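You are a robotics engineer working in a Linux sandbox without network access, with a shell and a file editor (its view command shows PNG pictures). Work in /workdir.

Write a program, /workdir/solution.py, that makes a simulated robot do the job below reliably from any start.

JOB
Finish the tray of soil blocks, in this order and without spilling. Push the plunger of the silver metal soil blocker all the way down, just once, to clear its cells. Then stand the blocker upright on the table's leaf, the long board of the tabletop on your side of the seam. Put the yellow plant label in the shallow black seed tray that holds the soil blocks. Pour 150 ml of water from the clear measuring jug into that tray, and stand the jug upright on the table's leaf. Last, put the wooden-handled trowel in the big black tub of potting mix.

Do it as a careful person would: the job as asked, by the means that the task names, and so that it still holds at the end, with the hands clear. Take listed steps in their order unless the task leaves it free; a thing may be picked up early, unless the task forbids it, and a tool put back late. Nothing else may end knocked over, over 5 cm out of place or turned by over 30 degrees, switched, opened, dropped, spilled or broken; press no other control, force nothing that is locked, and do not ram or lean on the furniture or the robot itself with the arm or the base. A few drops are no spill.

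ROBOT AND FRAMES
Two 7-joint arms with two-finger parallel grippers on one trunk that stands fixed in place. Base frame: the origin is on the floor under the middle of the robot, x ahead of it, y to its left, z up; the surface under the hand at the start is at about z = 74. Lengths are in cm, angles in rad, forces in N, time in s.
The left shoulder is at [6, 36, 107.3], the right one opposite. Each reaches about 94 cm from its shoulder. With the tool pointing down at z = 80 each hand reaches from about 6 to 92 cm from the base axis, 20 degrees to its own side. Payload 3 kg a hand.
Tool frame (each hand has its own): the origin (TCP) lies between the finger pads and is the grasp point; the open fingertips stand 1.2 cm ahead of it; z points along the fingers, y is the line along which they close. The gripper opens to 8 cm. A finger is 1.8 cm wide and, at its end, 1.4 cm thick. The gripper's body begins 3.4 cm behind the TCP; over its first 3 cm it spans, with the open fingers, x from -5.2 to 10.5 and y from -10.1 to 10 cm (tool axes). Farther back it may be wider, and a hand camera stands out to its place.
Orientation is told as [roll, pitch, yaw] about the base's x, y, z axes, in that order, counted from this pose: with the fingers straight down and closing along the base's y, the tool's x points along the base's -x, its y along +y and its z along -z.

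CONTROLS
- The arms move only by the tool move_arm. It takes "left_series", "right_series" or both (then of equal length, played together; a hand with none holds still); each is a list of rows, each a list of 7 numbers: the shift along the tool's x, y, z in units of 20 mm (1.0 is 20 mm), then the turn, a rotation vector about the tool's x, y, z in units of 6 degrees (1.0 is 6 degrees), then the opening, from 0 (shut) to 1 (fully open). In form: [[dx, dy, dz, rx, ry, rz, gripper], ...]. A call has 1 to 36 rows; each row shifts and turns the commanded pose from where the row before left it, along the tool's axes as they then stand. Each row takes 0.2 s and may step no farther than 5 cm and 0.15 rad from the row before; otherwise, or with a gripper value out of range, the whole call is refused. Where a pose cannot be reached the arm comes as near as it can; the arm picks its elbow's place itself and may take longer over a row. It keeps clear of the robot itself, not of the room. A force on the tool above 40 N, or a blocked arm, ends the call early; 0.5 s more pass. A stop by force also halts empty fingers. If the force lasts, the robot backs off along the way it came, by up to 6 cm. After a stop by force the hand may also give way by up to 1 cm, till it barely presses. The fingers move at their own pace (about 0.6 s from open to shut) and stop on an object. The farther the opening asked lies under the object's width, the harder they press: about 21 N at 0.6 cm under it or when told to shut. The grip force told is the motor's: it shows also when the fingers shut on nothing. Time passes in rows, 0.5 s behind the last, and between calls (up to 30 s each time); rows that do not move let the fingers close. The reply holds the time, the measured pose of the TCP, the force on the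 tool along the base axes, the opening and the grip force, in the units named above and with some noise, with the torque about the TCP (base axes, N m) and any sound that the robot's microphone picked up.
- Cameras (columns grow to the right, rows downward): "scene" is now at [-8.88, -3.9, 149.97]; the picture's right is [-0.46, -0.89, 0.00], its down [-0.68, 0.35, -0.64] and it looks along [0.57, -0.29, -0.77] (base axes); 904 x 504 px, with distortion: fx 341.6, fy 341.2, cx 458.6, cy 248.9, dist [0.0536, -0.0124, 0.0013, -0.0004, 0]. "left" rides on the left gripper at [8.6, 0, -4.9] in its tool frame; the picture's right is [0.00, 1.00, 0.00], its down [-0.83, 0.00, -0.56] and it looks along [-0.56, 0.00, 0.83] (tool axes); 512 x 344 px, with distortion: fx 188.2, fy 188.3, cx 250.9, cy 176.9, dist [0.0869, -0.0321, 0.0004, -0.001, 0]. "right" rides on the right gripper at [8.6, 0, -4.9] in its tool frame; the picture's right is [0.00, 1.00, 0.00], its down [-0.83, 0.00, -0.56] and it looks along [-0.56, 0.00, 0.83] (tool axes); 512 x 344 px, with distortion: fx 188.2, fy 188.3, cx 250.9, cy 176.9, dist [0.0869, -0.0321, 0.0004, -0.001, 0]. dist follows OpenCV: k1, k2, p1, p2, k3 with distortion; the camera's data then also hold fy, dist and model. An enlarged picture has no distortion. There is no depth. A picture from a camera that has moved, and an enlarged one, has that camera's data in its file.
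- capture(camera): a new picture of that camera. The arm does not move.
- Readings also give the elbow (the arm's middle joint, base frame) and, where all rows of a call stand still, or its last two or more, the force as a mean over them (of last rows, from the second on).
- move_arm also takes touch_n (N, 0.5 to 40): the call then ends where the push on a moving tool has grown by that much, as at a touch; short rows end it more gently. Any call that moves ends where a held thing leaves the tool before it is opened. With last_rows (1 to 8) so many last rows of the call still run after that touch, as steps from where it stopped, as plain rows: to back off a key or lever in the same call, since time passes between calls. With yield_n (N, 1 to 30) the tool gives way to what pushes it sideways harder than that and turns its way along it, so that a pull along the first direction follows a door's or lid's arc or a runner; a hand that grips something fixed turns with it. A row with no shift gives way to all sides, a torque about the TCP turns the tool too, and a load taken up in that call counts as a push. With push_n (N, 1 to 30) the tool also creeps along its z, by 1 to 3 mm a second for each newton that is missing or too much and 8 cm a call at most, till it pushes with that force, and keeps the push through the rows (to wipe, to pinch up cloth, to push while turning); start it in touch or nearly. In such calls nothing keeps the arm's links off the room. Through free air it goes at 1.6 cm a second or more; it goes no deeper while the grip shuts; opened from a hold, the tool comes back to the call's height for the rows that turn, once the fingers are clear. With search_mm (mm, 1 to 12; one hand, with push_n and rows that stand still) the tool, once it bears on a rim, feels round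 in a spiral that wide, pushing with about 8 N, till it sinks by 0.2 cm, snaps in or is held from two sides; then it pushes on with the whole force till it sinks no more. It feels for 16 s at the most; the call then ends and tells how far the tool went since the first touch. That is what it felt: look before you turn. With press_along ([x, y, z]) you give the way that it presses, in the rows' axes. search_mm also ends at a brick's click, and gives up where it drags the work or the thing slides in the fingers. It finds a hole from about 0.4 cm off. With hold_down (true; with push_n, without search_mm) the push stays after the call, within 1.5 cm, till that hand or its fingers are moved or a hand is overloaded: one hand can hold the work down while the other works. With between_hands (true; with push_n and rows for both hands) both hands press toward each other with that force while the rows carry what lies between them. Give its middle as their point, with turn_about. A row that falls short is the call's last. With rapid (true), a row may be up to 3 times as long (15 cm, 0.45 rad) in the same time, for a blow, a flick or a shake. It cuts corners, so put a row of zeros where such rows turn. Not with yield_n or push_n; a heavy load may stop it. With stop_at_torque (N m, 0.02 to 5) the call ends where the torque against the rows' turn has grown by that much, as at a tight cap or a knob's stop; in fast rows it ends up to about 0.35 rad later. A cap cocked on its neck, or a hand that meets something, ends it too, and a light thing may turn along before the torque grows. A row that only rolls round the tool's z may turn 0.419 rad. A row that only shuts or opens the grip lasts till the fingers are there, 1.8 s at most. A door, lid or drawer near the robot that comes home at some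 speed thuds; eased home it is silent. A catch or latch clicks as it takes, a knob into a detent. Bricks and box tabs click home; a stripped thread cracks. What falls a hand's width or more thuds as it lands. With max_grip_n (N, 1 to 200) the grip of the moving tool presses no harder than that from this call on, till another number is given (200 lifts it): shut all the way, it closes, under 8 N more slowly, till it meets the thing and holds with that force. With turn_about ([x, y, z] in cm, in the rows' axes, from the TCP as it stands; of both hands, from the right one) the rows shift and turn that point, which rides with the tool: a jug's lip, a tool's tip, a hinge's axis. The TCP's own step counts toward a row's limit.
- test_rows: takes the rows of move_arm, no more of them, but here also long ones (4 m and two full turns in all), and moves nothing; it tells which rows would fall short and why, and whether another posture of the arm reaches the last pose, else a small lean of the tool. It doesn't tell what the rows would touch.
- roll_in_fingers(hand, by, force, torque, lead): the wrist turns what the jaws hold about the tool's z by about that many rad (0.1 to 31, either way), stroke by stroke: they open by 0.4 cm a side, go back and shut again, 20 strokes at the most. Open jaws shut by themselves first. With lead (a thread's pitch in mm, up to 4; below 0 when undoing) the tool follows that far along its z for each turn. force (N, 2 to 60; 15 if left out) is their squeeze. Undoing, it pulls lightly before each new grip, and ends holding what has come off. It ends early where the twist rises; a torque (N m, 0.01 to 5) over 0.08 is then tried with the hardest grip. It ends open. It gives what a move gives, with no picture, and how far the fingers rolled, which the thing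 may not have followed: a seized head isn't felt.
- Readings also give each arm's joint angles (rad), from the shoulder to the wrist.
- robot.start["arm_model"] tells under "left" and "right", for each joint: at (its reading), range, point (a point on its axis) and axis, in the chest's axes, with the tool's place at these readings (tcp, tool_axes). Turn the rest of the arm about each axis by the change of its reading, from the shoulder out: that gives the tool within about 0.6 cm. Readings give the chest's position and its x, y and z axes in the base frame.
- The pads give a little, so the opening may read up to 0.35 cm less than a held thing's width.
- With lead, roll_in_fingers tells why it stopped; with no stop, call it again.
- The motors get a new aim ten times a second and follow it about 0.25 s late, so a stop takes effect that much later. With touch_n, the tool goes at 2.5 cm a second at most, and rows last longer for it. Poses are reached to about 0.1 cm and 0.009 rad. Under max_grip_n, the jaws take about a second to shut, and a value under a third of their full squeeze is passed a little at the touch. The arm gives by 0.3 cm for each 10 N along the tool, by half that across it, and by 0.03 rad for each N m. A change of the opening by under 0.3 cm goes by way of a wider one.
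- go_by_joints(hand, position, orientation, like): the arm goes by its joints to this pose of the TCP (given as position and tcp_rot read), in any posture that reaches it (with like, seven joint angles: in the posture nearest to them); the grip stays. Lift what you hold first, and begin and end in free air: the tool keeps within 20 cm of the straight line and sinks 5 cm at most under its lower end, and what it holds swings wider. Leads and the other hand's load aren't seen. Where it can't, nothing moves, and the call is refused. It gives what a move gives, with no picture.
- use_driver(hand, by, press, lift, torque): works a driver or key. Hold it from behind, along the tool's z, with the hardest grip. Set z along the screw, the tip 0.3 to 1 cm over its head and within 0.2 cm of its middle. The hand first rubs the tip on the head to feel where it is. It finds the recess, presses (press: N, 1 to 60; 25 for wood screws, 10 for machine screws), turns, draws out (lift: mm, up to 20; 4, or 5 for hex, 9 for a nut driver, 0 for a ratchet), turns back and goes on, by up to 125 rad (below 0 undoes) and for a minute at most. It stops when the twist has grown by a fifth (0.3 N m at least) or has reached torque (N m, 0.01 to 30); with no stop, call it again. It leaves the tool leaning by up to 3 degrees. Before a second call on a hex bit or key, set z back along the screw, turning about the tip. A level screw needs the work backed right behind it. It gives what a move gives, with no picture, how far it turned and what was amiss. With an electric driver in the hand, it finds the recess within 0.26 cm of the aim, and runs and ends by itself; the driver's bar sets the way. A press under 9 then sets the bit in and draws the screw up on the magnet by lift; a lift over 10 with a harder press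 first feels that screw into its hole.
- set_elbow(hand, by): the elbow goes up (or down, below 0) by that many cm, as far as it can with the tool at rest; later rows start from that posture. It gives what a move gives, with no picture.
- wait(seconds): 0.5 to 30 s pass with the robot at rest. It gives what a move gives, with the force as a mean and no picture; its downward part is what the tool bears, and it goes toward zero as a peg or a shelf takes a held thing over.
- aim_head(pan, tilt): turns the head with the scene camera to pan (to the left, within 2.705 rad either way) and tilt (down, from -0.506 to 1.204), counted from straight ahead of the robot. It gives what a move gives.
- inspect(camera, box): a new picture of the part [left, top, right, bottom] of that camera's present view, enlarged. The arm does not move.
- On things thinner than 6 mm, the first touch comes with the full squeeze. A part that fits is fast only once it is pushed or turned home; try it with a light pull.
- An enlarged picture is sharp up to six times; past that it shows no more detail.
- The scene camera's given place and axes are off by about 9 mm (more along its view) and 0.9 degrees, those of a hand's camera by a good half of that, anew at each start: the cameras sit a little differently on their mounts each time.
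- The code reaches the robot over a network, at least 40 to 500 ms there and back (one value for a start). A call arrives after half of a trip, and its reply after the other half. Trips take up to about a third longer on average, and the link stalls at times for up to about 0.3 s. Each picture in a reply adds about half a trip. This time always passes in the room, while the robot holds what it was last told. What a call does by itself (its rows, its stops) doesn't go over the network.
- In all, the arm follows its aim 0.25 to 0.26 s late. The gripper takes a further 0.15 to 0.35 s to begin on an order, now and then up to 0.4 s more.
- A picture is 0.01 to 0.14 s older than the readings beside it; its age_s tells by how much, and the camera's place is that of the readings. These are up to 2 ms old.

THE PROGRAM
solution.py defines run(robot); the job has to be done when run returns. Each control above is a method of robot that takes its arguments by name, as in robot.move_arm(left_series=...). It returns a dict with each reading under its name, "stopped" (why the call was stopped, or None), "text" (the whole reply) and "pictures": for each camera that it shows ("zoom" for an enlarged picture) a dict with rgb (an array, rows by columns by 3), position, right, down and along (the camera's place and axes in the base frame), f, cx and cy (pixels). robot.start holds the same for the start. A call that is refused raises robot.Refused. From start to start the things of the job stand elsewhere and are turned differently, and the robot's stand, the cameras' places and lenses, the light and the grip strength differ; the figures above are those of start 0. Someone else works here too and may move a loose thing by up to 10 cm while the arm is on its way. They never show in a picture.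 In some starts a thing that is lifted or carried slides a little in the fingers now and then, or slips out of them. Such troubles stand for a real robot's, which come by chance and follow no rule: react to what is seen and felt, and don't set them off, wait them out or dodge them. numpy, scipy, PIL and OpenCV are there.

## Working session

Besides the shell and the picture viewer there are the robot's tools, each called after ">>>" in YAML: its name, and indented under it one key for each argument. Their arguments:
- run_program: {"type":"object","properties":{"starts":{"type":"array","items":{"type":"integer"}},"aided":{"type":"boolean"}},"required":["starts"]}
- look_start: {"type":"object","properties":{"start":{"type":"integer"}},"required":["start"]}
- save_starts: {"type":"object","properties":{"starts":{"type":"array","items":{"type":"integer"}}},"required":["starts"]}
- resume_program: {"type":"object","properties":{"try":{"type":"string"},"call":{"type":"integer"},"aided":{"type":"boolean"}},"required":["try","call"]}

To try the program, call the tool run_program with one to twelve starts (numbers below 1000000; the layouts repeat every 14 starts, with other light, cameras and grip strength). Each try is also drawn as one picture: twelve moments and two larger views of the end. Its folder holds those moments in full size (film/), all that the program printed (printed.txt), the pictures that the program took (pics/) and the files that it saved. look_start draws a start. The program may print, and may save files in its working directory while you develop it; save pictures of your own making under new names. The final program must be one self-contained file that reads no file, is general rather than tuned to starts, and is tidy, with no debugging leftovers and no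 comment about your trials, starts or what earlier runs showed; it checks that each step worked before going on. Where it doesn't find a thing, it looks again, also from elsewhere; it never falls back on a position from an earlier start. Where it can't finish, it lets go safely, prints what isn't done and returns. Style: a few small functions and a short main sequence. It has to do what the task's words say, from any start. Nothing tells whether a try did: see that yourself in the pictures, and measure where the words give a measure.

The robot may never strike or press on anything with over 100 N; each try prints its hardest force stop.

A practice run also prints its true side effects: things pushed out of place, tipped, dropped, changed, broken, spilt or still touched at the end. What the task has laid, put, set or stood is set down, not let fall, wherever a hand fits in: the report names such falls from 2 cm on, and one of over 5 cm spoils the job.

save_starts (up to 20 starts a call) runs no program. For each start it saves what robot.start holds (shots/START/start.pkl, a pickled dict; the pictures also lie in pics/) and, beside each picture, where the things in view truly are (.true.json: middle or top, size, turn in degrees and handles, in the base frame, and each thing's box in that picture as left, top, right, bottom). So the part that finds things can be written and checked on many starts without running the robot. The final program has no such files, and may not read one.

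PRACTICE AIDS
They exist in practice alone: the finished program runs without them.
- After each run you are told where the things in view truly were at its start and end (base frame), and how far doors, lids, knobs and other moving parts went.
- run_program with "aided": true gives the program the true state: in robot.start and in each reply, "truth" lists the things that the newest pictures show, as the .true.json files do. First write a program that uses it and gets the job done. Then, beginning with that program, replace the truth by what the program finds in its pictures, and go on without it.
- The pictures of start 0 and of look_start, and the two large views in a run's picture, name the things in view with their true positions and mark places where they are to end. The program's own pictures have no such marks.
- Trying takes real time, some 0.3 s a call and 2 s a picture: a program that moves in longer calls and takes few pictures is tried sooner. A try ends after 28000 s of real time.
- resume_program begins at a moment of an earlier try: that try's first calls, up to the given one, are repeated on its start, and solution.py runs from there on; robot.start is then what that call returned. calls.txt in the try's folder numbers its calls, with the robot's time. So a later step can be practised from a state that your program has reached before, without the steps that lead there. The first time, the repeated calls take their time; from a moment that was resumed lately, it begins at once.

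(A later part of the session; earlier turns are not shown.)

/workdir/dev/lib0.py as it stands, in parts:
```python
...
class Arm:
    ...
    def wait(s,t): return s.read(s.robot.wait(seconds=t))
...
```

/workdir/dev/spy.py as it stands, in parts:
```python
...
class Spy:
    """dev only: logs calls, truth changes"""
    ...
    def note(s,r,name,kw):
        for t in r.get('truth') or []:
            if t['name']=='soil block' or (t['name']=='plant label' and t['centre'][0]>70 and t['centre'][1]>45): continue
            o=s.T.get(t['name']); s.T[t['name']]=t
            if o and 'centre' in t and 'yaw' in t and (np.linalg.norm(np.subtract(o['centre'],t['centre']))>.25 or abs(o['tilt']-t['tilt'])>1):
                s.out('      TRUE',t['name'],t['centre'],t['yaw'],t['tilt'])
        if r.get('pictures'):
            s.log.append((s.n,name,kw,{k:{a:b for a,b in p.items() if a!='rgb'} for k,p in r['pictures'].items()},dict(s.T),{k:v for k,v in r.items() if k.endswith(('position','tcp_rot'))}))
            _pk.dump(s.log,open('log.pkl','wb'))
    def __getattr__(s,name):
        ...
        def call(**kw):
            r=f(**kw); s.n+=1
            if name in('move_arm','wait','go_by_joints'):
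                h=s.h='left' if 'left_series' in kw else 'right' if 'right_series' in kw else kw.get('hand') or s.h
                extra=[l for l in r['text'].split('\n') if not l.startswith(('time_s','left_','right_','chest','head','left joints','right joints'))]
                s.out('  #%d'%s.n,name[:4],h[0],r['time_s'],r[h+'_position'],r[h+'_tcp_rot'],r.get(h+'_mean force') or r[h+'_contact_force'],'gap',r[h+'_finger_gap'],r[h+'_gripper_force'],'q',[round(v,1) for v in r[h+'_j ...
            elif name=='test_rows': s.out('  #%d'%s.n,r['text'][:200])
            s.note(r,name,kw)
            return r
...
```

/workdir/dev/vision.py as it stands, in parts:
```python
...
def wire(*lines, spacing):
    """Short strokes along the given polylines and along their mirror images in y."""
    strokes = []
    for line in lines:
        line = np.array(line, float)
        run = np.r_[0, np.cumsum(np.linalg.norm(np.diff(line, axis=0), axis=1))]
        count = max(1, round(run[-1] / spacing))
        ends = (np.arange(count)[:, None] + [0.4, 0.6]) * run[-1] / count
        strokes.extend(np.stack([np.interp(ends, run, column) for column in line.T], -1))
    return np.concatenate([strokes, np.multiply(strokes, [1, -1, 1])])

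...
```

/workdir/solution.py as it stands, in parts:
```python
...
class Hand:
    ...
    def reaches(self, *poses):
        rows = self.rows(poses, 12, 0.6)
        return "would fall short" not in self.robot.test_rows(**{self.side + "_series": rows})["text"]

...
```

```bash
cd /workdir && cat > dev/main.py <<'E'
"""Finish the tray of soil blocks.

Things are found by fitting their wire outlines to the edges in a picture, roughly with the
head camera and then closely with a hand camera. A place is (x, y, z, yaw) and a tool pose is
(x, y, z, roll, pitch, yaw), both in the base frame, in cm and rad.
"""
from contextlib import suppress
from dataclasses import dataclass
from itertools import product

import cv2
import numpy as np
from scipy.spatial.transform import Rotation

TABLE = 74.0  # height of the tabletop
TRAVEL = 110.0  # height at which a hand clears everything on the table
QUARTER = np.pi / 2
WATER_ML = 150
NEWTONS_PER_ML = 0.00981
LIP_HEIGHTS = {25: 21, 45: 15, 55: 10, 70: 10}  # of the jug over the table, by tilt in degrees


class Trouble(Exception):
    """A step went wrong and may be tried again."""


# Geometry

def heading(angle):
    return np.array([np.cos(angle), np.sin(angle)])


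def beside(place, x, y, z=0, turn=0):
    """The place at an offset from another, in that one's own axes."""
    return place + np.r_[x * heading(place[3]) + y * heading(place[3] + QUARTER), z, turn]


def tool_pose(place, roll=0, pitch=0):
    return np.r_[place[:3], roll, pitch, place[3]]


def at_height(pose, z):
    return np.r_[pose[:2], z, pose[3:]]


def axes(pose):
    return Rotation.from_euler("xyz", pose[3:]).as_matrix() * [-1, 1, -1]


def apart(pose, other):
    """Distance between two tool poses, counting 15 cm for a turn of one radian."""
    turn = Rotation.from_matrix(axes(pose).T @ axes(other)).magnitude()
    return np.linalg.norm(pose[:3] - other[:3]) + 15 * turn


def wire(spacing, *lines):
    """Short strokes along the given polylines and along their mirror images in y."""
    strokes = []
    for line in map(np.array, lines):
        run = np.r_[0, np.cumsum(np.linalg.norm(np.diff(line, axis=0), axis=1))]
        count = max(1, round(run[-1] / spacing))
        ends = (np.arange(count)[:, None] + [0.4, 0.6]) * run[-1] / count
        strokes.extend(np.stack([np.interp(ends, run, column) for column in line.T], -1))
    return strokes + [stroke * [1, -1, 1] for stroke in strokes]


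def half_box(length, width, z):
    x, y = length / 2, width / 2
    return [(-x, 0, z), (-x, y, z), (x, y, z), (x, 0, z)]


def half_ring(radius, z, end=np.pi):
    return [(*radius * heading(angle), z) for angle in np.linspace(0, end, 40)]


# The things: their shapes, where to search for them and how to hold them

@dataclass(eq=False)
class Thing:
    name: str
    colours: list  # mixes of red, green and blue in which its edges show
    step: float  # spacing of the coarsest search grid
    least: float  # agreement with a picture from which it counts as seen
    strokes: list

    def outline(self, places):
        """The ends of its strokes, for each of the places."""
        x, y, z = np.moveaxis(np.array(self.strokes), -1, 0)
        places = np.reshape(places, (-1, 1, 1, 4))
        flat = (x + 1j * y) * np.exp(1j * places[..., 3])
        return np.stack(np.broadcast_arrays(flat.real, flat.imag, z), -1) + places[..., :3]


GREY, BLUE, YELLOW, ORANGE = np.array([(0.4, 0.4, 0.2), (0, 0, 0.3), (-0.3, 0.6, -0.3), (0.3, 1.2, -1.5)])
LEAF = Thing("leaf", [GREY, ORANGE], 3, 0.3, wire(5, half_box(34.7, 148.5, 0)))
TRAY = Thing("tray", [GREY], 3, 0.2, wire(2, half_box(54.3, 27.4, 6.2), half_box(50.5, 23.5, 0.3)[:2]))
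TUB = Thing("tub", [GREY], 3, 0.15, wire(
    5, half_box(66.7, 50.7, 15), half_box(63, 47, 15.3), half_box(52.6, 38.2, 7)))
BLOCKER = Thing("blocker", [BLUE], 1.5, 0.24, wire(
    1.5, half_box(20.5, 5.3, 10.2), half_box(20.6, 2.5, 17.9), half_box(7, 0.6, 25.9)))
LABEL = Thing("label", [YELLOW], 1.5, 0.35, wire(0.8, [(-5, 0, 0.2), (-5, 0.9, 0.2), (3.4, 0.9, 0.2), (5, 0, 0.2)]))
JUG = Thing("jug", [GREY, ORANGE], 1.5, 0.3, wire(
    1.2, half_ring(5.05, 0.1), half_ring(5.2, 4.6), half_ring(6, 14.5, 2.6) + [(-7, 0, 14.5)],
    [(5.9, 1, 13.2), (8.3, 1, 13.2), (9.6, 1, 12), (9.9, 1, 10), (9.6, 1, 3), (9.6, 0, 3)]))
TROWEL = Thing("trowel", [0.5 * GREY, 0.3 * ORANGE], 1.5, 0.15, wire(
    1.2, [(-15.2, 0, 1.6), (-14, 1.5, 1.6), (-12, 1.7, 1.6), (-2.7, 1, 1.8)], [(-2.7, 0.4, 1.9), (2.8, 0.4, 1.9)],
    [(0.2, 3.1, 0.1), (7, 3.1, 0.1), (10, 2.5, 0.1), (13, 1.3, 0.1), (15.2, 0, 0.1)]) + wire(
    0.4, [(0.2, 0.4, 1.7), (0.2, 2, 1.1), (0.2, 3.1, 0.1)], [(-2.7, 0.4, 1.8), (-2.7, 1, 1.8)],
    [(-4.35, 0, 2.7), (-4.35, 0.8, 2.4)]))
FINGERS = Thing("fingers", [GREY], 0.3, 0.2, wire(
    0.25, [(0.9, 4, 0.9), (0.9, 5.48, 0.9), (0.9, 5.48, -0.45), (0.9, 6.68, -2.2)],
    [(0.9, 5, 0.9), (0.9, 5, -0.6), (-0.9, 5, -0.6), (-0.9, 4.2, -0.6)]))

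# For each thing: what it is searched next to, the middles of the areas there, and their span.
AREAS = {
    LEAF: ("robot", [(40, 0)], (20, 60, 0, 0.4)),
    TRAY: (LEAF, [(43, 0)], (12, 60, 0, 0.4)),
    TUB: (TRAY, [(0, -45), (0, 45)], (12, 15, 0, 0.4)),
    BLOCKER: (TRAY, [(-5, 0)], (18, 12, 0, QUARTER)),
    **{thing: (LEAF, [(0, 0)], (21, 78, 0, np.pi)) for thing in (LABEL, JUG, TROWEL)},
}


@dataclass
class Grip:
    thing: Thing
    along: float  # where the fingers close, on the thing's own x
    height: float
    width: float  # of what is then between the fingers
    opening: float
    turn: float
    lean: float

    def pose(self, place, up=0):
        """The tool pose that holds the thing at a place, or that far above it."""
        return tool_pose(beside(place, self.along, 0, self.height + up, self.turn), pitch=self.lean)

    def place(self, pose):
        """Where the thing is when it is held at a tool pose."""
        return beside(np.r_[pose[:3], pose[5] - self.turn], -self.along, 0, -self.height)


GRIPS = [
    Grip(thing, along, height + 0.6 * lean, width, opening, turn + flip, lean)
    for thing, along, height, width, opening, turn, leans in [
        (BLOCKER, 0, 25.6, 0.6, 0.6, 0, [0]),
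        (LABEL, 0, 0.8, 1.7, 0.6, 0, [0, 0.25, 0.5]),
        (JUG, 8, 11.4, 4.85, 1, QUARTER, [0]),
        (TROWEL, -1.25, 0.8, 0.85, 0.6, 0, [0, 0.25, 0.5])]
    for flip in (0, -np.pi) for lean in leans]


# Finding a thing in a picture

def project(picture, points):
    """The pixel of each point, as column + 1j * row."""
    frame = np.float32([picture["right"], picture["down"], picture["along"]])
    x, y, depth = np.moveaxis(np.float32(points - picture["position"]) @ frame.T, -1, 0)
    ray = (x + 1j * y) / np.maximum(depth, 0.1)
    k1, k2 = np.float32(picture["dist"][:2])
    square = np.minimum(abs(ray) ** 2, 3)
    return picture["f"] * (1 + k1 * square + k2 * square ** 2) * ray + complex(picture["cx"], picture["cy"])


def sample(image, pixels):
    return cv2.remap(image, np.float32(pixels.real), np.float32(pixels.imag), cv2.INTER_LINEAR)


def edge_field(picture, colours):
    """Cosine and sine of twice the edge direction at each pixel, fading where there is no edge."""
    field, energy = 0, 4
    for colour in np.float32(colours):
        dy, dx = np.gradient(cv2.GaussianBlur(np.float32(picture["rgb"]) @ colour, (0, 0), 1))
        field = field + np.dstack([dy * dy - dx * dx, -2 * dx * dy])
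        energy = energy + dx * dx + dy * dy
    return field / energy[..., None]


def agreement(thing, picture, field, places):
    """How well the outline follows the edges; strokes across its main direction weigh more."""
    pixels = project(picture, thing.outline(places))
    doubled = 2 * np.angle(pixels[..., 1] - pixels[..., 0])
    wanted = np.stack([np.cos(doubled), np.sin(doubled)], -1)
    weights = wanted - wanted.mean(1, keepdims=True) / 2
    return (sample(field, pixels.mean(-1)) * weights).sum((1, 2)) / (wanted * weights).sum((1, 2))


def fit(thing, picture, middles, span):
    """The thing's best place within span of the middles, coarse to fine, and its agreement."""
    field = edge_field(picture, thing.colours)
    steps = thing.step * np.array([1, 1, 1, 1.5 / np.abs(thing.strokes)[..., :2].max()])
    counts = np.ceil(span / steps)
    grid = np.array(list(product(*(np.arange(-count, count + 1) for count in counts))))
    best = np.reshape(middles, (-1, 4))
    for keep in (400, 150, 60, 20, 10, 1):
        places = np.unique((best[:, None] + grid * steps).reshape(-1, 4).round(5), axis=0)
        distance = np.linalg.norm(np.median(places[:, :3], 0) - picture["position"])
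        blur = max(1, 0.35 * steps[0] * picture["f"] / distance)
        ridges = cv2.GaussianBlur(field, (0, 0), blur) - cv2.GaussianBlur(field, (0, 0), max(8, 4 * blur)) / 2
        batches = np.array_split(places, len(places) // 1000 + 1)
        scores = np.concatenate([agreement(thing, picture, ridges, batch) for batch in batches])
        best, steps, grid = places[np.argsort(-scores)[:keep]], steps / 2, grid[abs(grid).max(1) <= 1]
    in_view = sample(np.ones_like(field), project(picture, thing.outline(best)).mean(-1)).mean()
    return best[0], scores.max() / max(in_view, 0.4)


# Moving a hand

class Hand:
    def __init__(self, robot, side, sign):
        self.robot, self.side = robot, side
        self.shoulder = np.array([6, 36 * sign])
        self.rest = np.array([48, 52 * sign, 120, 0, 0, 0.0])
        self.easy_yaw = -sign * QUARTER / 2  # from the arm's bearing, with the last joint at mid range
        self.posture = robot.start[side + "_joint angles"]
        self.opening, self.camera_error = 1, np.zeros(3)
        self.grip = self.source = None  # while it holds a thing: how, and at which pose it took it
        self.read(robot.start)

    def read(self, reply):
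        self.pose = np.r_[reply[self.side + "_position"], reply[self.side + "_tcp_rot"]]
        self.gap = reply[self.side + "_finger_gap"]
        return reply

    def polar(self, pose):
        """A pose as radius and bearing from the shoulder, z, roll, pitch and wrist twist."""
        x, y = pose[:2] - self.shoulder
        bearing = np.arctan2(y, x)
        twist = (pose[5] - bearing - self.easy_yaw + np.pi) % (2 * np.pi) - np.pi
        return np.r_[np.hypot(x, y), bearing, pose[2:5], twist]

    def strain(self, pose):
        """A cost that rises steeply toward the limits of the arm's reach and twist."""
        wrist = pose[:2] - 21 * axes(pose)[:2, 2]
        stretch = (np.linalg.norm(wrist - self.shoulder) - 53) / 21
        return stretch ** 8 + (self.polar(pose)[5] / 2.1) ** 8 + 2 * pose[4]

    def rows(self, poses, step, turn):
        """Rows that swing round the shoulder through the poses."""
        rows, last = [], self.pose
        for goal in poses:
            start, end = self.polar(last), self.polar(goal)
            out, swing, up, roll, pitch, twist = end - start
            length = np.linalg.norm([out, swing * max(start[0], end[0]), up])
            count = int(max(length / step, np.linalg.norm([roll, pitch, twist + swing]) / turn)) + 1
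            for radius, bearing, z, roll, pitch, twist in np.linspace(start, end, count + 1)[1:]:
                pose = np.r_[self.shoulder + radius * heading(bearing), z, roll, pitch, twist + bearing + self.easy_yaw]
                spin = Rotation.from_matrix(axes(last).T @ axes(pose)).as_rotvec(degrees=True)
                rows.append(np.r_[(pose - last)[:3] @ axes(last) / 2, spin / 6, self.opening].tolist())
                last = pose
        return rows

    def play(self, rows, **options):
        """Run the rows; returns why they were stopped, if they were."""
        for first in range(0, len(rows), 36):
            reply = self.read(self.robot.move_arm(**{self.side + "_series": rows[first:first + 36]}, **options))
            if reply["stopped"]:
                return reply["stopped"]
        return None

    def move(self, *poses, pace=1.0):
        pace = min(pace, 0.5) if self.grip else pace
        stopped = self.play(self.rows(poses, 3.5 * pace, 0.13 * pace))
        if self.lost_hold():
            raise Trouble(f"the {self.grip.thing.name} slipped out")
        if stopped or apart(self.pose, poses[-1]) > 4:
            raise Trouble(stopped or "the arm fell short")

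    def touch(self, lowest):
        """Go down slowly until something is felt, or to the lowest height."""
        self.play(self.rows([at_height(self.pose, lowest)], 0.3, 0.1), touch_n=3)

    def way_to(self, pose):
        """Poses that lead to one: straight if it is near, else over everything on the table."""
        if apart(self.pose, pose) < 5:
            return [pose]
        return [at_height(end, max(end[2], TRAVEL)) for end in (self.pose, pose)] + [pose]

    def reaches(self, route):
        rows = self.rows(self.way_to(route[0]) + route[1:], 22, 1)
        with suppress(self.robot.Refused):
            return "would fall short" not in self.robot.test_rows(**{self.side + "_series": rows})["text"]
        return False

    def park(self):
        if apart(self.pose, self.rest) > 2:
            self.move(*self.way_to(self.rest))
            with suppress(self.robot.Refused):
                self.read(self.robot.go_by_joints(
                    hand=self.side, position=self.rest[:3].tolist(), orientation=[0, 0, 0], like=self.posture))

    def jaws(self, opening):
        self.opening = opening
        self.play([[0] * 6 + [opening]] * 4)

    def lost_hold(self):
        return self.grip and self.gap < 0.25

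    def load(self, seconds):
        return -self.read(self.robot.wait(seconds=seconds))[self.side + "_mean force"][2]

    def look(self):
        picture = self.read(self.robot.capture(camera=self.side))["pictures"][self.side]
        return dict(picture, position=picture["position"] - axes(self.pose) @ self.camera_error)

    def calibrate(self):
        """Learn how far the camera sits off its mount from where it sees the open fingers."""
        picture = self.look()
        picture["position"] -= self.pose[:3]
        for key in ("position", "right", "down", "along"):
            picture[key] = picture[key] @ axes(self.pose)
        offset, score = fit(FINGERS, picture, np.zeros(4), (1.8, 1.8, 1.8, 0))
        if score > FINGERS.least:
            self.camera_error += offset[:3]


# Keeping track of the things

class Job:
    def __init__(self, robot):
        self.robot = robot
        self.hands = [Hand(robot, "left", 1), Hand(robot, "right", -1)]
        self.places = {"robot": np.array([0, 0, TABLE, 0])}
        self.missing = set(AREAS)
        self.plunger_pushed = False
        self.full_weight = None  # of the jug


def travel(job, hand, pose):
    for other in job.hands:
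        if other is not hand:
            other.park()
    hand.move(*hand.way_to(pose))


def views(job):
    """Pictures of the table from one viewpoint after another."""
    for hand in job.hands:
        hand.park()
    for pan in (0.2, -0.2, 0.6):
        job.robot.aim_head(pan=pan, tilt=0.85)
        yield job.robot.capture(camera="scene")["pictures"]["scene"]
    for hand, share in product(job.hands, (1, 0.4)):
        travel(job, hand, np.array([52, share * hand.rest[1], 115, 0, 0.4, 0]))
        yield hand.look()


def where(job, wanted):
    """The thing's place. If it is not known, the table is searched for all that is missing."""
    pictures = views(job)
    while wanted in job.missing:
        picture = next(pictures, None)
        if picture is None:
            raise Trouble(f"the {wanted.name} was not found")
        for thing, (base, offsets, span) in AREAS.items():
            if thing in job.missing and base not in job.missing:
                middles = [beside(job.places[base], *offset) for offset in offsets]
                place, score = fit(thing, picture, middles + [job.places.get(thing, middles[0])], span)
                if score > thing.least:
                    job.places[thing] = place
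                    job.missing.remove(thing)
    return job.places[wanted]


def see(job, hand, thing):
    """Find the thing near its known place with a hand's camera."""
    place, score = fit(thing, hand.look(), job.places[thing], (12, 12, 0, AREAS[thing][2][3]))
    if score < thing.least:
        job.missing.add(thing)
        raise Trouble(f"the {thing.name} is not where it was")
    job.places[thing] = place


def look_into(job, hand, container):
    travel(job, hand, tool_pose(beside(where(job, container), -28, 0, TRAVEL - TABLE)))
    see(job, hand, container)


def check_unmoved(job, hand, thing):
    place, score = fit(thing, hand.look(), job.places[thing], (1, 1, 0, 0))
    if score < thing.least:
        raise Trouble(f"the {thing.name} is no longer under the fingers")


# Picking and placing

def choose(job, thing, plans):
    """Of the (hand, grip, route) plans in reach, the one with the least strain and most room."""
    others = np.concatenate([other.outline(place).reshape(-1, 3) for other, place in job.places.items()
                             if other not in (thing, LEAF, "robot")])

    def crowding(pose):
        """A cost for other things within 5 cm of the box round the gripper's body."""
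        outside = abs((others - pose[:3]) @ axes(pose) - [2.65, 0, -16.7]) - [7.85, 10.1, 13.3]
        return max(0, 5 - outside.max(1).min()) ** 2 / 2

    def cost(plan):
        hand, grip, route = plan
        length = sum(map(apart, [hand.pose] + route, route))
        room = np.linalg.norm(others[:, :2] - grip.place(route[-1])[:2], axis=1).min()
        return length / 50 + 100 / (1 + room) + sum(hand.strain(pose) + crowding(pose) for pose in route)

    for hand, grip, route in sorted(plans, key=cost)[:40]:
        if hand.reaches(route):
            return hand, grip, route
    raise Trouble(f"no arm can make the move with the {thing.name}")


def ways_up(job, grip, place):
    """Routes that lift the thing, first drawing it out if it lies under the tub's rim."""
    tub = where(job, TUB)
    points = grip.thing.outline(place)[..., :2] - tub[:2]
    under = (points @ heading(tub[3])).max() + np.max(TUB.strokes) + 3.5
    if grip.thing is not TROWEL or not 0 < under < 20:
        return [[grip.pose(place, min(20, TRAVEL - TABLE - grip.height))]]
    exits = [place + beside(tub, -under, aside) - tub for aside in (-10, 0, 10, 20)]
    return [[grip.pose(clear, 3), grip.pose(clear, 20)] for clear in exits]


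def ways_down(job, grip, target, offsets):
    places = [beside(where(job, target), *offset) for offset in offsets]
    return [[grip.pose(place, min(20, TRAVEL - TABLE - grip.height)), grip.pose(place)] for place in places]


def approach(job, thing, onward):
    """Bring a hand over the thing, looking again until it is right above it."""
    looking = None
    for _ in range(6):
        place = where(job, thing)
        hand, grip, route = choose(job, thing, [
            (hand, grip, [grip.pose(place, 10), grip.pose(place), *up, *rest])
            for grip in GRIPS if grip.thing is thing
            for hand, up, rest in product(job.hands, ways_up(job, grip, place), onward(grip))])
        there = hand is looking and apart(hand.pose, route[0]) < 3
        hand.opening = grip.opening
        travel(job, hand, route[0])
        if there:
            return hand, grip, route[1:len(route) - len(onward(grip)[0])]
        see(job, hand, thing)
        looking = hand
    raise Trouble(f"the hand did not come to rest over the {thing.name}")


def pick(job, thing, onward):
    """Lift the thing with a hand and grip that can go on along one of the onward routes."""
    hand, grip, (pose, *up) = approach(job, thing, onward)
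    hand.touch(pose[2])
    if hand.pose[2] > pose[2] + 1.8:
        raise Trouble(f"the hand met something above the {thing.name}")
    check_unmoved(job, hand, thing)
    hand.jaws(0)
    if abs(hand.gap - grip.width) > 0.4:
        hand.jaws(grip.opening)
        raise Trouble(f"the fingers missed the {thing.name}")
    hand.grip, hand.source = grip, pose
    hand.move(at_height(pose, pose[2] + 3), pace=0.15)
    hand.move(*up)
    return hand


def release(job, hand):
    grip, hand.grip = hand.grip, None
    job.places[grip.thing] = grip.place(hand.pose)
    hand.jaws(grip.opening)
    hand.move(at_height(hand.pose, hand.pose[2] + 10), pace=0.5)


def put(job, hand, target, offsets):
    """Set the held thing down at one of the offsets from the target, and see that it stays."""
    grip, thing = hand.grip, hand.grip.thing
    _, _, (above, pose) = choose(job, thing, [(hand, grip, way) for way in ways_down(job, grip, target, offsets)])
    hand.move(above, at_height(pose, pose[2] + 6))
    hand.touch(pose[2] - 4.5)
    if hand.pose[2] > pose[2] + 4:
        raise Trouble(f"something is in the way of the {thing.name}")
    release(job, hand)
    see(job, hand, thing)
    if np.linalg.norm((job.places[thing] - grip.place(pose))[:2]) > 7:
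        raise Trouble(f"the {thing.name} did not stay where it was put")


def put_back(job):
    """Leave both hands empty: what is still held goes back to where it was taken."""
    for hand in job.hands:
        if hand.lost_hold():
            job.places[hand.grip.thing] = at_height(hand.grip.place(hand.pose), TABLE)
            hand.grip = None
        elif hand.grip:
            with suppress(Trouble):
                hand.move(*hand.way_to(at_height(hand.source, hand.source[2] + 6)))
            hand.touch(TABLE)
            release(job, hand)


# Pouring

def ways_to_pour(job, grip):
    """Routes that tip the jug about its lip, over the empty near end of the tray."""
    routes = []
    for turn in (0, -0.4, 0.4):
        lip, route = beside(where(job, TRAY), -17, 3, 0, turn), []
        for degrees, height in LIP_HEIGHTS.items():
            tilt = np.radians(degrees)
            back, up = 15 * heading(tilt) - 2.9 * heading(tilt + QUARTER)
            route.append(tool_pose(beside(lip, back, 0, height + up, grip.turn), roll=-np.sign(grip.turn) * tilt))
        routes.append(route)
    return routes


def still_to_pour(job, hand, seconds):
    return WATER_ML - (job.full_weight - hand.load(seconds)) / NEWTONS_PER_ML


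def pour(job, hand):
    """Tip the jug a little farther each time, until it has lost the weight of the water."""
    _, _, route = choose(job, JUG, [(hand, hand.grip, way) for way in ways_to_pour(job, hand.grip)])
    upright = hand.pose
    try:
        hand.move(at_height(route[0], 106), *route[:2], pace=0.4)
        job.full_weight = job.full_weight or (hand.load(30) + hand.load(30)) / 2
        tilt, lacking = 45, still_to_pour(job, hand, 10)
        while lacking > 4 and tilt < max(LIP_HEIGHTS):
            tilt += np.clip(lacking / 30, 0.25, 3)
            hand.move(np.array([np.interp(tilt, list(LIP_HEIGHTS), values) for values in zip(*route)]), pace=0.15)
            job.robot.wait(seconds=4)
            lacking = still_to_pour(job, hand, 5 if lacking > 100 else 25)
    finally:
        hand.move(route[1], route[0], at_height(route[0], 106), upright, pace=0.4)
    if still_to_pour(job, hand, 30) > 15:
        raise Trouble("too little water was poured")


# The steps of the job

def clear_blocker(job):
    if job.plunger_pushed:
        raise Trouble("the plunger may be pushed only once")
    hand, _, (pose, *_) = approach(job, BLOCKER, lambda grip: [[]])
    hand.jaws(0)
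    hand.touch(pose[2])
    top = hand.pose
    if not 0.8 < top[2] - pose[2] < 3:
        raise Trouble("the fingertips missed the plunger")
    check_unmoved(job, hand, BLOCKER)
    job.plunger_pushed = True
    hand.play(hand.rows([at_height(top, top[2] - 5)], 0.5, 0.1))
    hand.play([[0] * 7] * 8, push_n=22)
    # The plates meet the tray before the plunger meets its stop; rocking the blocker frees the rest.
    if top[2] - hand.pose[2] < 6:
        for way in (1, -1):
            hand.play([[0, 0, 0, way / 6, 0, 0, 0]] * 14 + [[0] * 7] * 3, push_n=22, turn_about=[0, 2.7, 22])
    depth = top[2] - hand.pose[2]
    hand.move(at_height(hand.pose, top[2] + 3), pace=0.17)
    if not 4.3 < depth < 6:
        raise Trouble("the plunger did not go all the way down")


def stand_blocker(job):
    ends = [(-2, y, 0, turn) for y in (-48, -42, 42, 48) for turn in (0, np.pi)]
    hand = pick(job, BLOCKER, lambda grip: ways_down(job, grip, LEAF, ends))
    put(job, hand, LEAF, ends)


def lay_label(job):
    crosswise = [(-11, y, 0.6, turn) for y in (-1, 1.5, 4) for turn in (-QUARTER, QUARTER)]
    hand = pick(job, LABEL, lambda grip: ways_down(job, grip, TRAY, crosswise))
    look_into(job, hand, TRAY)
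    put(job, hand, TRAY, crosswise)


def water_tray(job):
    hand = pick(job, JUG, lambda grip: ways_to_pour(job, grip))
    look_into(job, hand, TRAY)
    pour(job, hand)
    put(job, hand, LEAF, [(-2, y, 0, turn * QUARTER) for y in range(-16, 17, 8) for turn in range(4)])


def lay_trowel(job):
    on_soil = [(-9, y, 8, turn) for y in (-6, 0, 6) for turn in (-0.5, 0, 0.5)]
    nearest = min(job.hands, key=lambda hand: np.linalg.norm(where(job, TUB)[:2] - hand.shoulder))
    look_into(job, nearest, TUB)
    hand = pick(job, TROWEL, lambda grip: ways_down(job, grip, TUB, on_soil))
    put(job, hand, TUB, on_soil)


def get_ready(job):
    for hand in job.hands:
        hand.park()
        hand.calibrate()


def withdraw(job):
    for hand in job.hands:
        hand.park()


def attempt(job, step):
    """Try a step a few times, emptying the hands after each failure; True once it has worked."""
    for _ in range(5):
        try:
            step(job)
            return True
        except (Trouble, job.robot.Refused) as trouble:
            print(f"{step.__name__}: {trouble}")
        with suppress(Trouble, job.robot.Refused):
            put_back(job)
    return False


def run(robot):
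    job = Job(robot)
    steps = [get_ready, clear_blocker, stand_blocker, lay_label, water_tray, lay_trowel]
    while steps and attempt(job, steps[0]):
        steps.pop(0)
    if not attempt(job, withdraw):
        steps.append(withdraw)
    print("Not done: " + ", ".join(step.__name__ for step in steps) if steps else "All done.")
E
cat > dev/hook.py <<'E'

np.set_printoptions(precision=2,suppress=True,linewidth=200)
_run,_fit,_choose,_attempt,_stp=run,fit,choose,attempt,still_to_pour
_N={'leaf':'table leaf','tray':'seed tray','tub':'mixing tub','blocker':'soil blocker','label':'plant label','jug':'measuring jug','trowel':'garden trowel'}
def _true(n):
    t=SPY.T.get(_N.get(n))
    if not t: return None
    c=np.array((t.get('centre') or t['top'])[:2]); y=np.radians(t['yaw'])
    if n=='jug': c=c-1.7*heading(y)
    if n=='leaf': c=c+[2.25,-2]
    if n=='trowel': y+=np.pi/2
    return np.r_[c,74,y]
FITS=[]
def fit(thing,picture,middles,span):
    import sys
    t0=_tm.process_time(); p,s=_fit(thing,picture,middles,span); t=_true(thing.name); per=2*np.pi if thing.name in('jug','trowel') else np.pi
    e=None if t is None else np.r_[p[:2]-t[:2],np.degrees((p[3]-t[3]+per/2)%per-per/2)]
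    who=sys._getframe(1).f_code.co_name+'/'+sys._getframe(2).f_code.co_name
    SPY.out('FIT',who,thing.name,p,'q %.2f'%s,'err',e,'%.1fs'%(_tm.process_time()-t0))
    FITS.append(dict(who=who,name=thing.name,place=p,score=s,true=t,err=e,pic={k:v for k,v in picture.items() if k!='rgb'},idx=len(SPY.log)-2,middles=middles,span=span)); _pk.dump(FITS,open('fits.pkl','wb'))
    return p,s
def choose(job,thing,plans):
    t0=_tm.process_time(); h,g,r=_choose(job,thing,plans)
    SPY.out('CHOSE',thing.name,len(plans),h.side,'turn %.2f lean %.2f'%(g.turn,g.lean),r[0],r[-1],'r',[int(h.polar(p)[0]) for p in r],'tw',[round(float(h.polar(p)[5]),1) for p in (r[0],r[-1])],'%.1fs'%(_tm.process_time()-t0))
    return h,g,r
def attempt(job,step):
    SPY.out('STEP',step.__name__)
    def s(job):
        try: step(job)
        except Exception as e: SPY.out('TROUBLE',repr(e)); raise
    s.__name__=step.__name__
    return _attempt(job,s)
def still_to_pour(job,hand,sec):
    v=_stp(job,hand,sec); SPY.out('LACK %.1f tilt %.1f full %.3f'%(v,np.degrees(hand.pose[3]),job.full_weight)); return v
def run(robot):
    global SPY
    SPY=Spy(robot); _run(SPY)
E
cat > mk <<'E'
#!/bin/bash
cat dev/main.py dev/spy.py dev/hook.py > solution.py; python3 -c "import solution" && rm -rf __pycache__
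E
chmod +x mk; ./mk; wc -l dev/main.py
```

```text
617 dev/main.py
```

>>> run_program:
  starts: [112,113]
  aided: true

```text
start 112: the program crashed; ended at 4 s after 3 calls; force stops 0; side effects: none; picture: runs/015_start112/film.png
truly, at the start (base frame, cm): soil blocker plunger middle [69.4, 1.8, 85.1], slid to -0.0 (shut 0.0, open 5.3); soil blocker middle [69.3, 1.8, 83.2], turned -180.0 degrees; table leaf top [35.0, 20.0, 74.0], turned -180.0 degrees; plant label middle [27.6, 17.9, 74.1], turned -97.0 degrees; seed tray middle [81.3, 1.0, 77.2], turned 176.0 degrees; measuring jug middle [35.0, -6.6, 81.2], turned -108.0 degrees; garden trowel middle [33.1, -34.7, 74.6], turned -90.0 degrees; mixing tub middle [79.9, -34.5, 81.8], turned 178.0 degrees
truly, at the end (base frame, cm): soil blocker plunger middle [69.4, 1.8, 85.1], slid to -0.0 (shut 0.0, open 5.3); soil blocker middle [69.3, 1.8, 83.2], turned -180.0 degrees; table leaf top [35.0, 20.0, 74.0], turned -180.0 degrees; plant label middle [27.6, 17.9, 74.1], turned -97.0 degrees; seed tray middle [81.3, 1.0, 77.2], turned 176.0 degrees; measuring jug middle [35.0, -6.6, 81.2], turned -108.0 degrees; garden trowel middle [33.1, -34.7, 74.6], turned -90.0 degrees; mixing tub middle [79.9, -34.5, 81.8], turned 178.0 degrees
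truly, parts that move: soil blocker plunger slides from 0 (shut) to 53 (open) mm: -0 at the start, -0 to -0 on the way, -0 at the end
Traceback (most recent call last):
  File "solution.py", line 682, in run
    SPY=Spy(robot); _run(SPY)
                    ~~~~^^^^^
  File "solution.py", line 613, in run
    while steps and attempt(job, steps[0]):
                    ~~~~~~~^^^^^^^^^^^^^^^
  File "solution.py", line 677, in attempt
    return _attempt(job,s)
  File "solution.py", line 601, in attempt
    step(job)
    ~~~~^^^^^
  File "solution.py", line 674, in s
    try: step(job)
         ~~~~^^^^^
  File "solution.py", line 589, in get_ready
    hand.calibrate()
    ~~~~~~~~~~~~~~^^
  File "solution.py", line 308, in calibrate
    picture = self.look()
  File "solution.py", line 303, in look
    picture = self.read(self.robot.capture(camera=self.side))["pictures"][self.side]
              ~~~~~~~~~^^^^^^^^^^^^^^^^^^^^^^^^^^^^^^^^^^^^^^
  File "solution.py", line 221, in read
    self.pose = np.r_[reply[self.side + "_position"], reply[self.side + "_tcp_rot"]]
                      ~~~~~^^^^^^^^^^^^^^^^^^^^^^^^^
KeyError: 'left_position'

start 113: the program crashed; ended at 4 s after 3 calls; force stops 0; side effects: none; picture: runs/015_start113/film.png
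truly, at the start (base frame, cm): soil blocker plunger middle [74.4, 6.8, 85.1], slid to -0.0 (shut 0.0, open 5.3); soil blocker middle [74.3, 6.8, 83.2], turned -180.0 degrees; table leaf top [40.0, 25.0, 74.0], turned 180.0 degrees; plant label middle [43.2, 42.0, 74.1], turned 59.0 degrees; seed tray middle [86.3, 6.0, 77.2], turned 176.0 degrees; measuring jug middle [32.8, -16.0, 81.2], turned 171.0 degrees; garden trowel middle [38.1, -29.7, 74.6], turned -90.0 degrees; mixing tub middle [84.9, -29.5, 81.8], turned 178.0 degrees
truly, at the end (base frame, cm): soil blocker plunger middle [74.4, 6.8, 85.1], slid to -0.0 (shut 0.0, open 5.3); soil blocker middle [74.3, 6.8, 83.2], turned -180.0 degrees; table leaf top [40.0, 25.0, 74.0], turned 180.0 degrees; plant label middle [43.2, 42.0, 74.1], turned 59.0 degrees; seed tray middle [86.3, 6.0, 77.2], turned 176.0 degrees; measuring jug middle [32.8, -16.0, 81.2], turned 171.0 degrees; garden trowel middle [38.1, -29.7, 74.6], turned -90.0 degrees; mixing tub middle [84.9, -29.5, 81.8], turned 178.0 degrees
truly, parts that move: soil blocker plunger slides from 0 (shut) to 53 (open) mm: -0 at the start, -0 to -0 on the way, -0 at the end
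Traceback (most recent call last):
  File "solution.py", line 682, in run
    SPY=Spy(robot); _run(SPY)
                    ~~~~^^^^^
  File "solution.py", line 613, in run
    while steps and attempt(job, steps[0]):
                    ~~~~~~~^^^^^^^^^^^^^^^
  File "solution.py", line 677, in attempt
    return _attempt(job,s)
  File "solution.py", line 601, in attempt
    step(job)
    ~~~~^^^^^
  File "solution.py", line 674, in s
    try: step(job)
         ~~~~^^^^^
  File "solution.py", line 589, in get_ready
    hand.calibrate()
    ~~~~~~~~~~~~~~^^
  File "solution.py", line 308, in calibrate
    picture = self.look()
  File "solution.py", line 303, in look
    picture = self.read(self.robot.capture(camera=self.side))["pictures"][self.side]
              ~~~~~~~~~^^^^^^^^^^^^^^^^^^^^^^^^^^^^^^^^^^^^^^
  File "solution.py", line 221, in read
    self.pose = np.r_[reply[self.side + "_position"], reply[self.side + "_tcp_rot"]]
                      ~~~~~^^^^^^^^^^^^^^^^^^^^^^^^^
KeyError: 'left_position'
```

```bash
cd /workdir && sed -i 's/picture = self.read(self.robot.capture(camera=self.side))\["pictures"\]/picture = self.robot.capture(camera=self.side)["pictures"]/' dev/main.py && ./mk; cat runs/015_start112/spy.txt
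```

```text
STEP get_ready
  #1 move l 3.0 [48.06, 51.99, 120.02] [-0.002, -0.002, 0.0] [-0.1, 0.0, -0.7] gap 8.02 0.0 q [-0.1, -0.4, -0.2, 2.1, -0.1, 1.4, -0.3] 
  #2 go_b l 4.0 [48.01, 51.95, 120.01] [0.0, 0.0, 0.0] [0.5, -0.4, 0.7] gap 8.02 0.0 q [0.1, -0.4, -0.4, 2.1, -0.1, 1.4, -0.2] 
TROUBLE KeyError('left_position')
```

>>> run_program:
  starts: [112,113]
  aided: true

```text
start 112: the program ran to its end; ended at 507 s after 134 calls; force stops 0; side effects: none; picture: runs/016_start112/film.png
truly, at the start (base frame, cm): soil blocker plunger middle [69.4, 1.8, 85.1], slid to -0.0 (shut 0.0, open 5.3); soil blocker middle [69.3, 1.8, 83.2], turned -180.0 degrees; table leaf top [35.0, 20.0, 74.0], turned -180.0 degrees; plant label middle [27.6, 17.9, 74.1], turned -97.0 degrees; seed tray middle [81.3, 1.0, 77.2], turned 176.0 degrees; measuring jug middle [35.0, -6.6, 81.2], turned -108.0 degrees; garden trowel middle [33.1, -34.7, 74.6], turned -90.0 degrees; mixing tub middle [79.9, -34.5, 81.8], turned 178.0 degrees
truly, at the end (base frame, cm): soil blocker plunger middle [36.7, 65.1, 84.7], slid to -0.0 (shut 0.0, open 5.3); soil blocker middle [36.7, 65.1, 82.7], turned 180.0 degrees; table leaf top [35.0, 20.0, 74.0], turned -180.0 degrees; plant label middle [68.6, 3.4, 74.5], turned -94.0 degrees; seed tray middle [81.3, 1.0, 77.2], turned 176.0 degrees; measuring jug middle [36.2, 31.3, 81.2], turned -97.0 degrees; garden trowel middle [70.5, -34.5, 82.9], turned -92.0 degrees; mixing tub middle [79.9, -34.5, 81.8], turned 178.0 degrees
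truly, parts that move: soil blocker plunger slides from 0 (shut) to 53 (open) mm: -0 at the start, -0 to 53 on the way, -0 at the end
All done.

start 113: the program ran to its end; ended at 500 s after 141 calls; force stops 0; side effects: none; picture: runs/016_start113/film.png
truly, at the start (base frame, cm): soil blocker plunger middle [74.4, 6.8, 85.1], slid to -0.0 (shut 0.0, open 5.3); soil blocker middle [74.3, 6.8, 83.2], turned -180.0 degrees; table leaf top [40.0, 25.0, 74.0], turned 180.0 degrees; plant label middle [43.2, 42.0, 74.1], turned 59.0 degrees; seed tray middle [86.3, 6.0, 77.2], turned 176.0 degrees; measuring jug middle [32.8, -16.0, 81.2], turned 171.0 degrees; garden trowel middle [38.1, -29.7, 74.6], turned -90.0 degrees; mixing tub middle [84.9, -29.5, 81.8], turned 178.0 degrees
truly, at the end (base frame, cm): soil blocker plunger middle [38.6, 69.8, 84.7], slid to -0.0 (shut 0.0, open 5.3); soil blocker middle [38.6, 69.8, 82.7], turned -179.0 degrees; table leaf top [40.0, 25.0, 74.0], turned 180.0 degrees; plant label middle [72.4, 5.6, 74.5], turned 85.0 degrees; seed tray middle [86.4, 6.0, 77.2], turned 176.0 degrees; measuring jug middle [38.8, 28.1, 81.2], turned -89.0 degrees; garden trowel middle [75.4, -29.1, 83.0], turned -92.0 degrees; mixing tub middle [84.9, -29.5, 81.8], turned 178.0 degrees
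truly, parts that move: soil blocker plunger slides from 0 (shut) to 53 (open) mm: -0 at the start, -0 to 53 on the way, -0 at the end
lay_label: the label is no longer under the fingers
All done.
```

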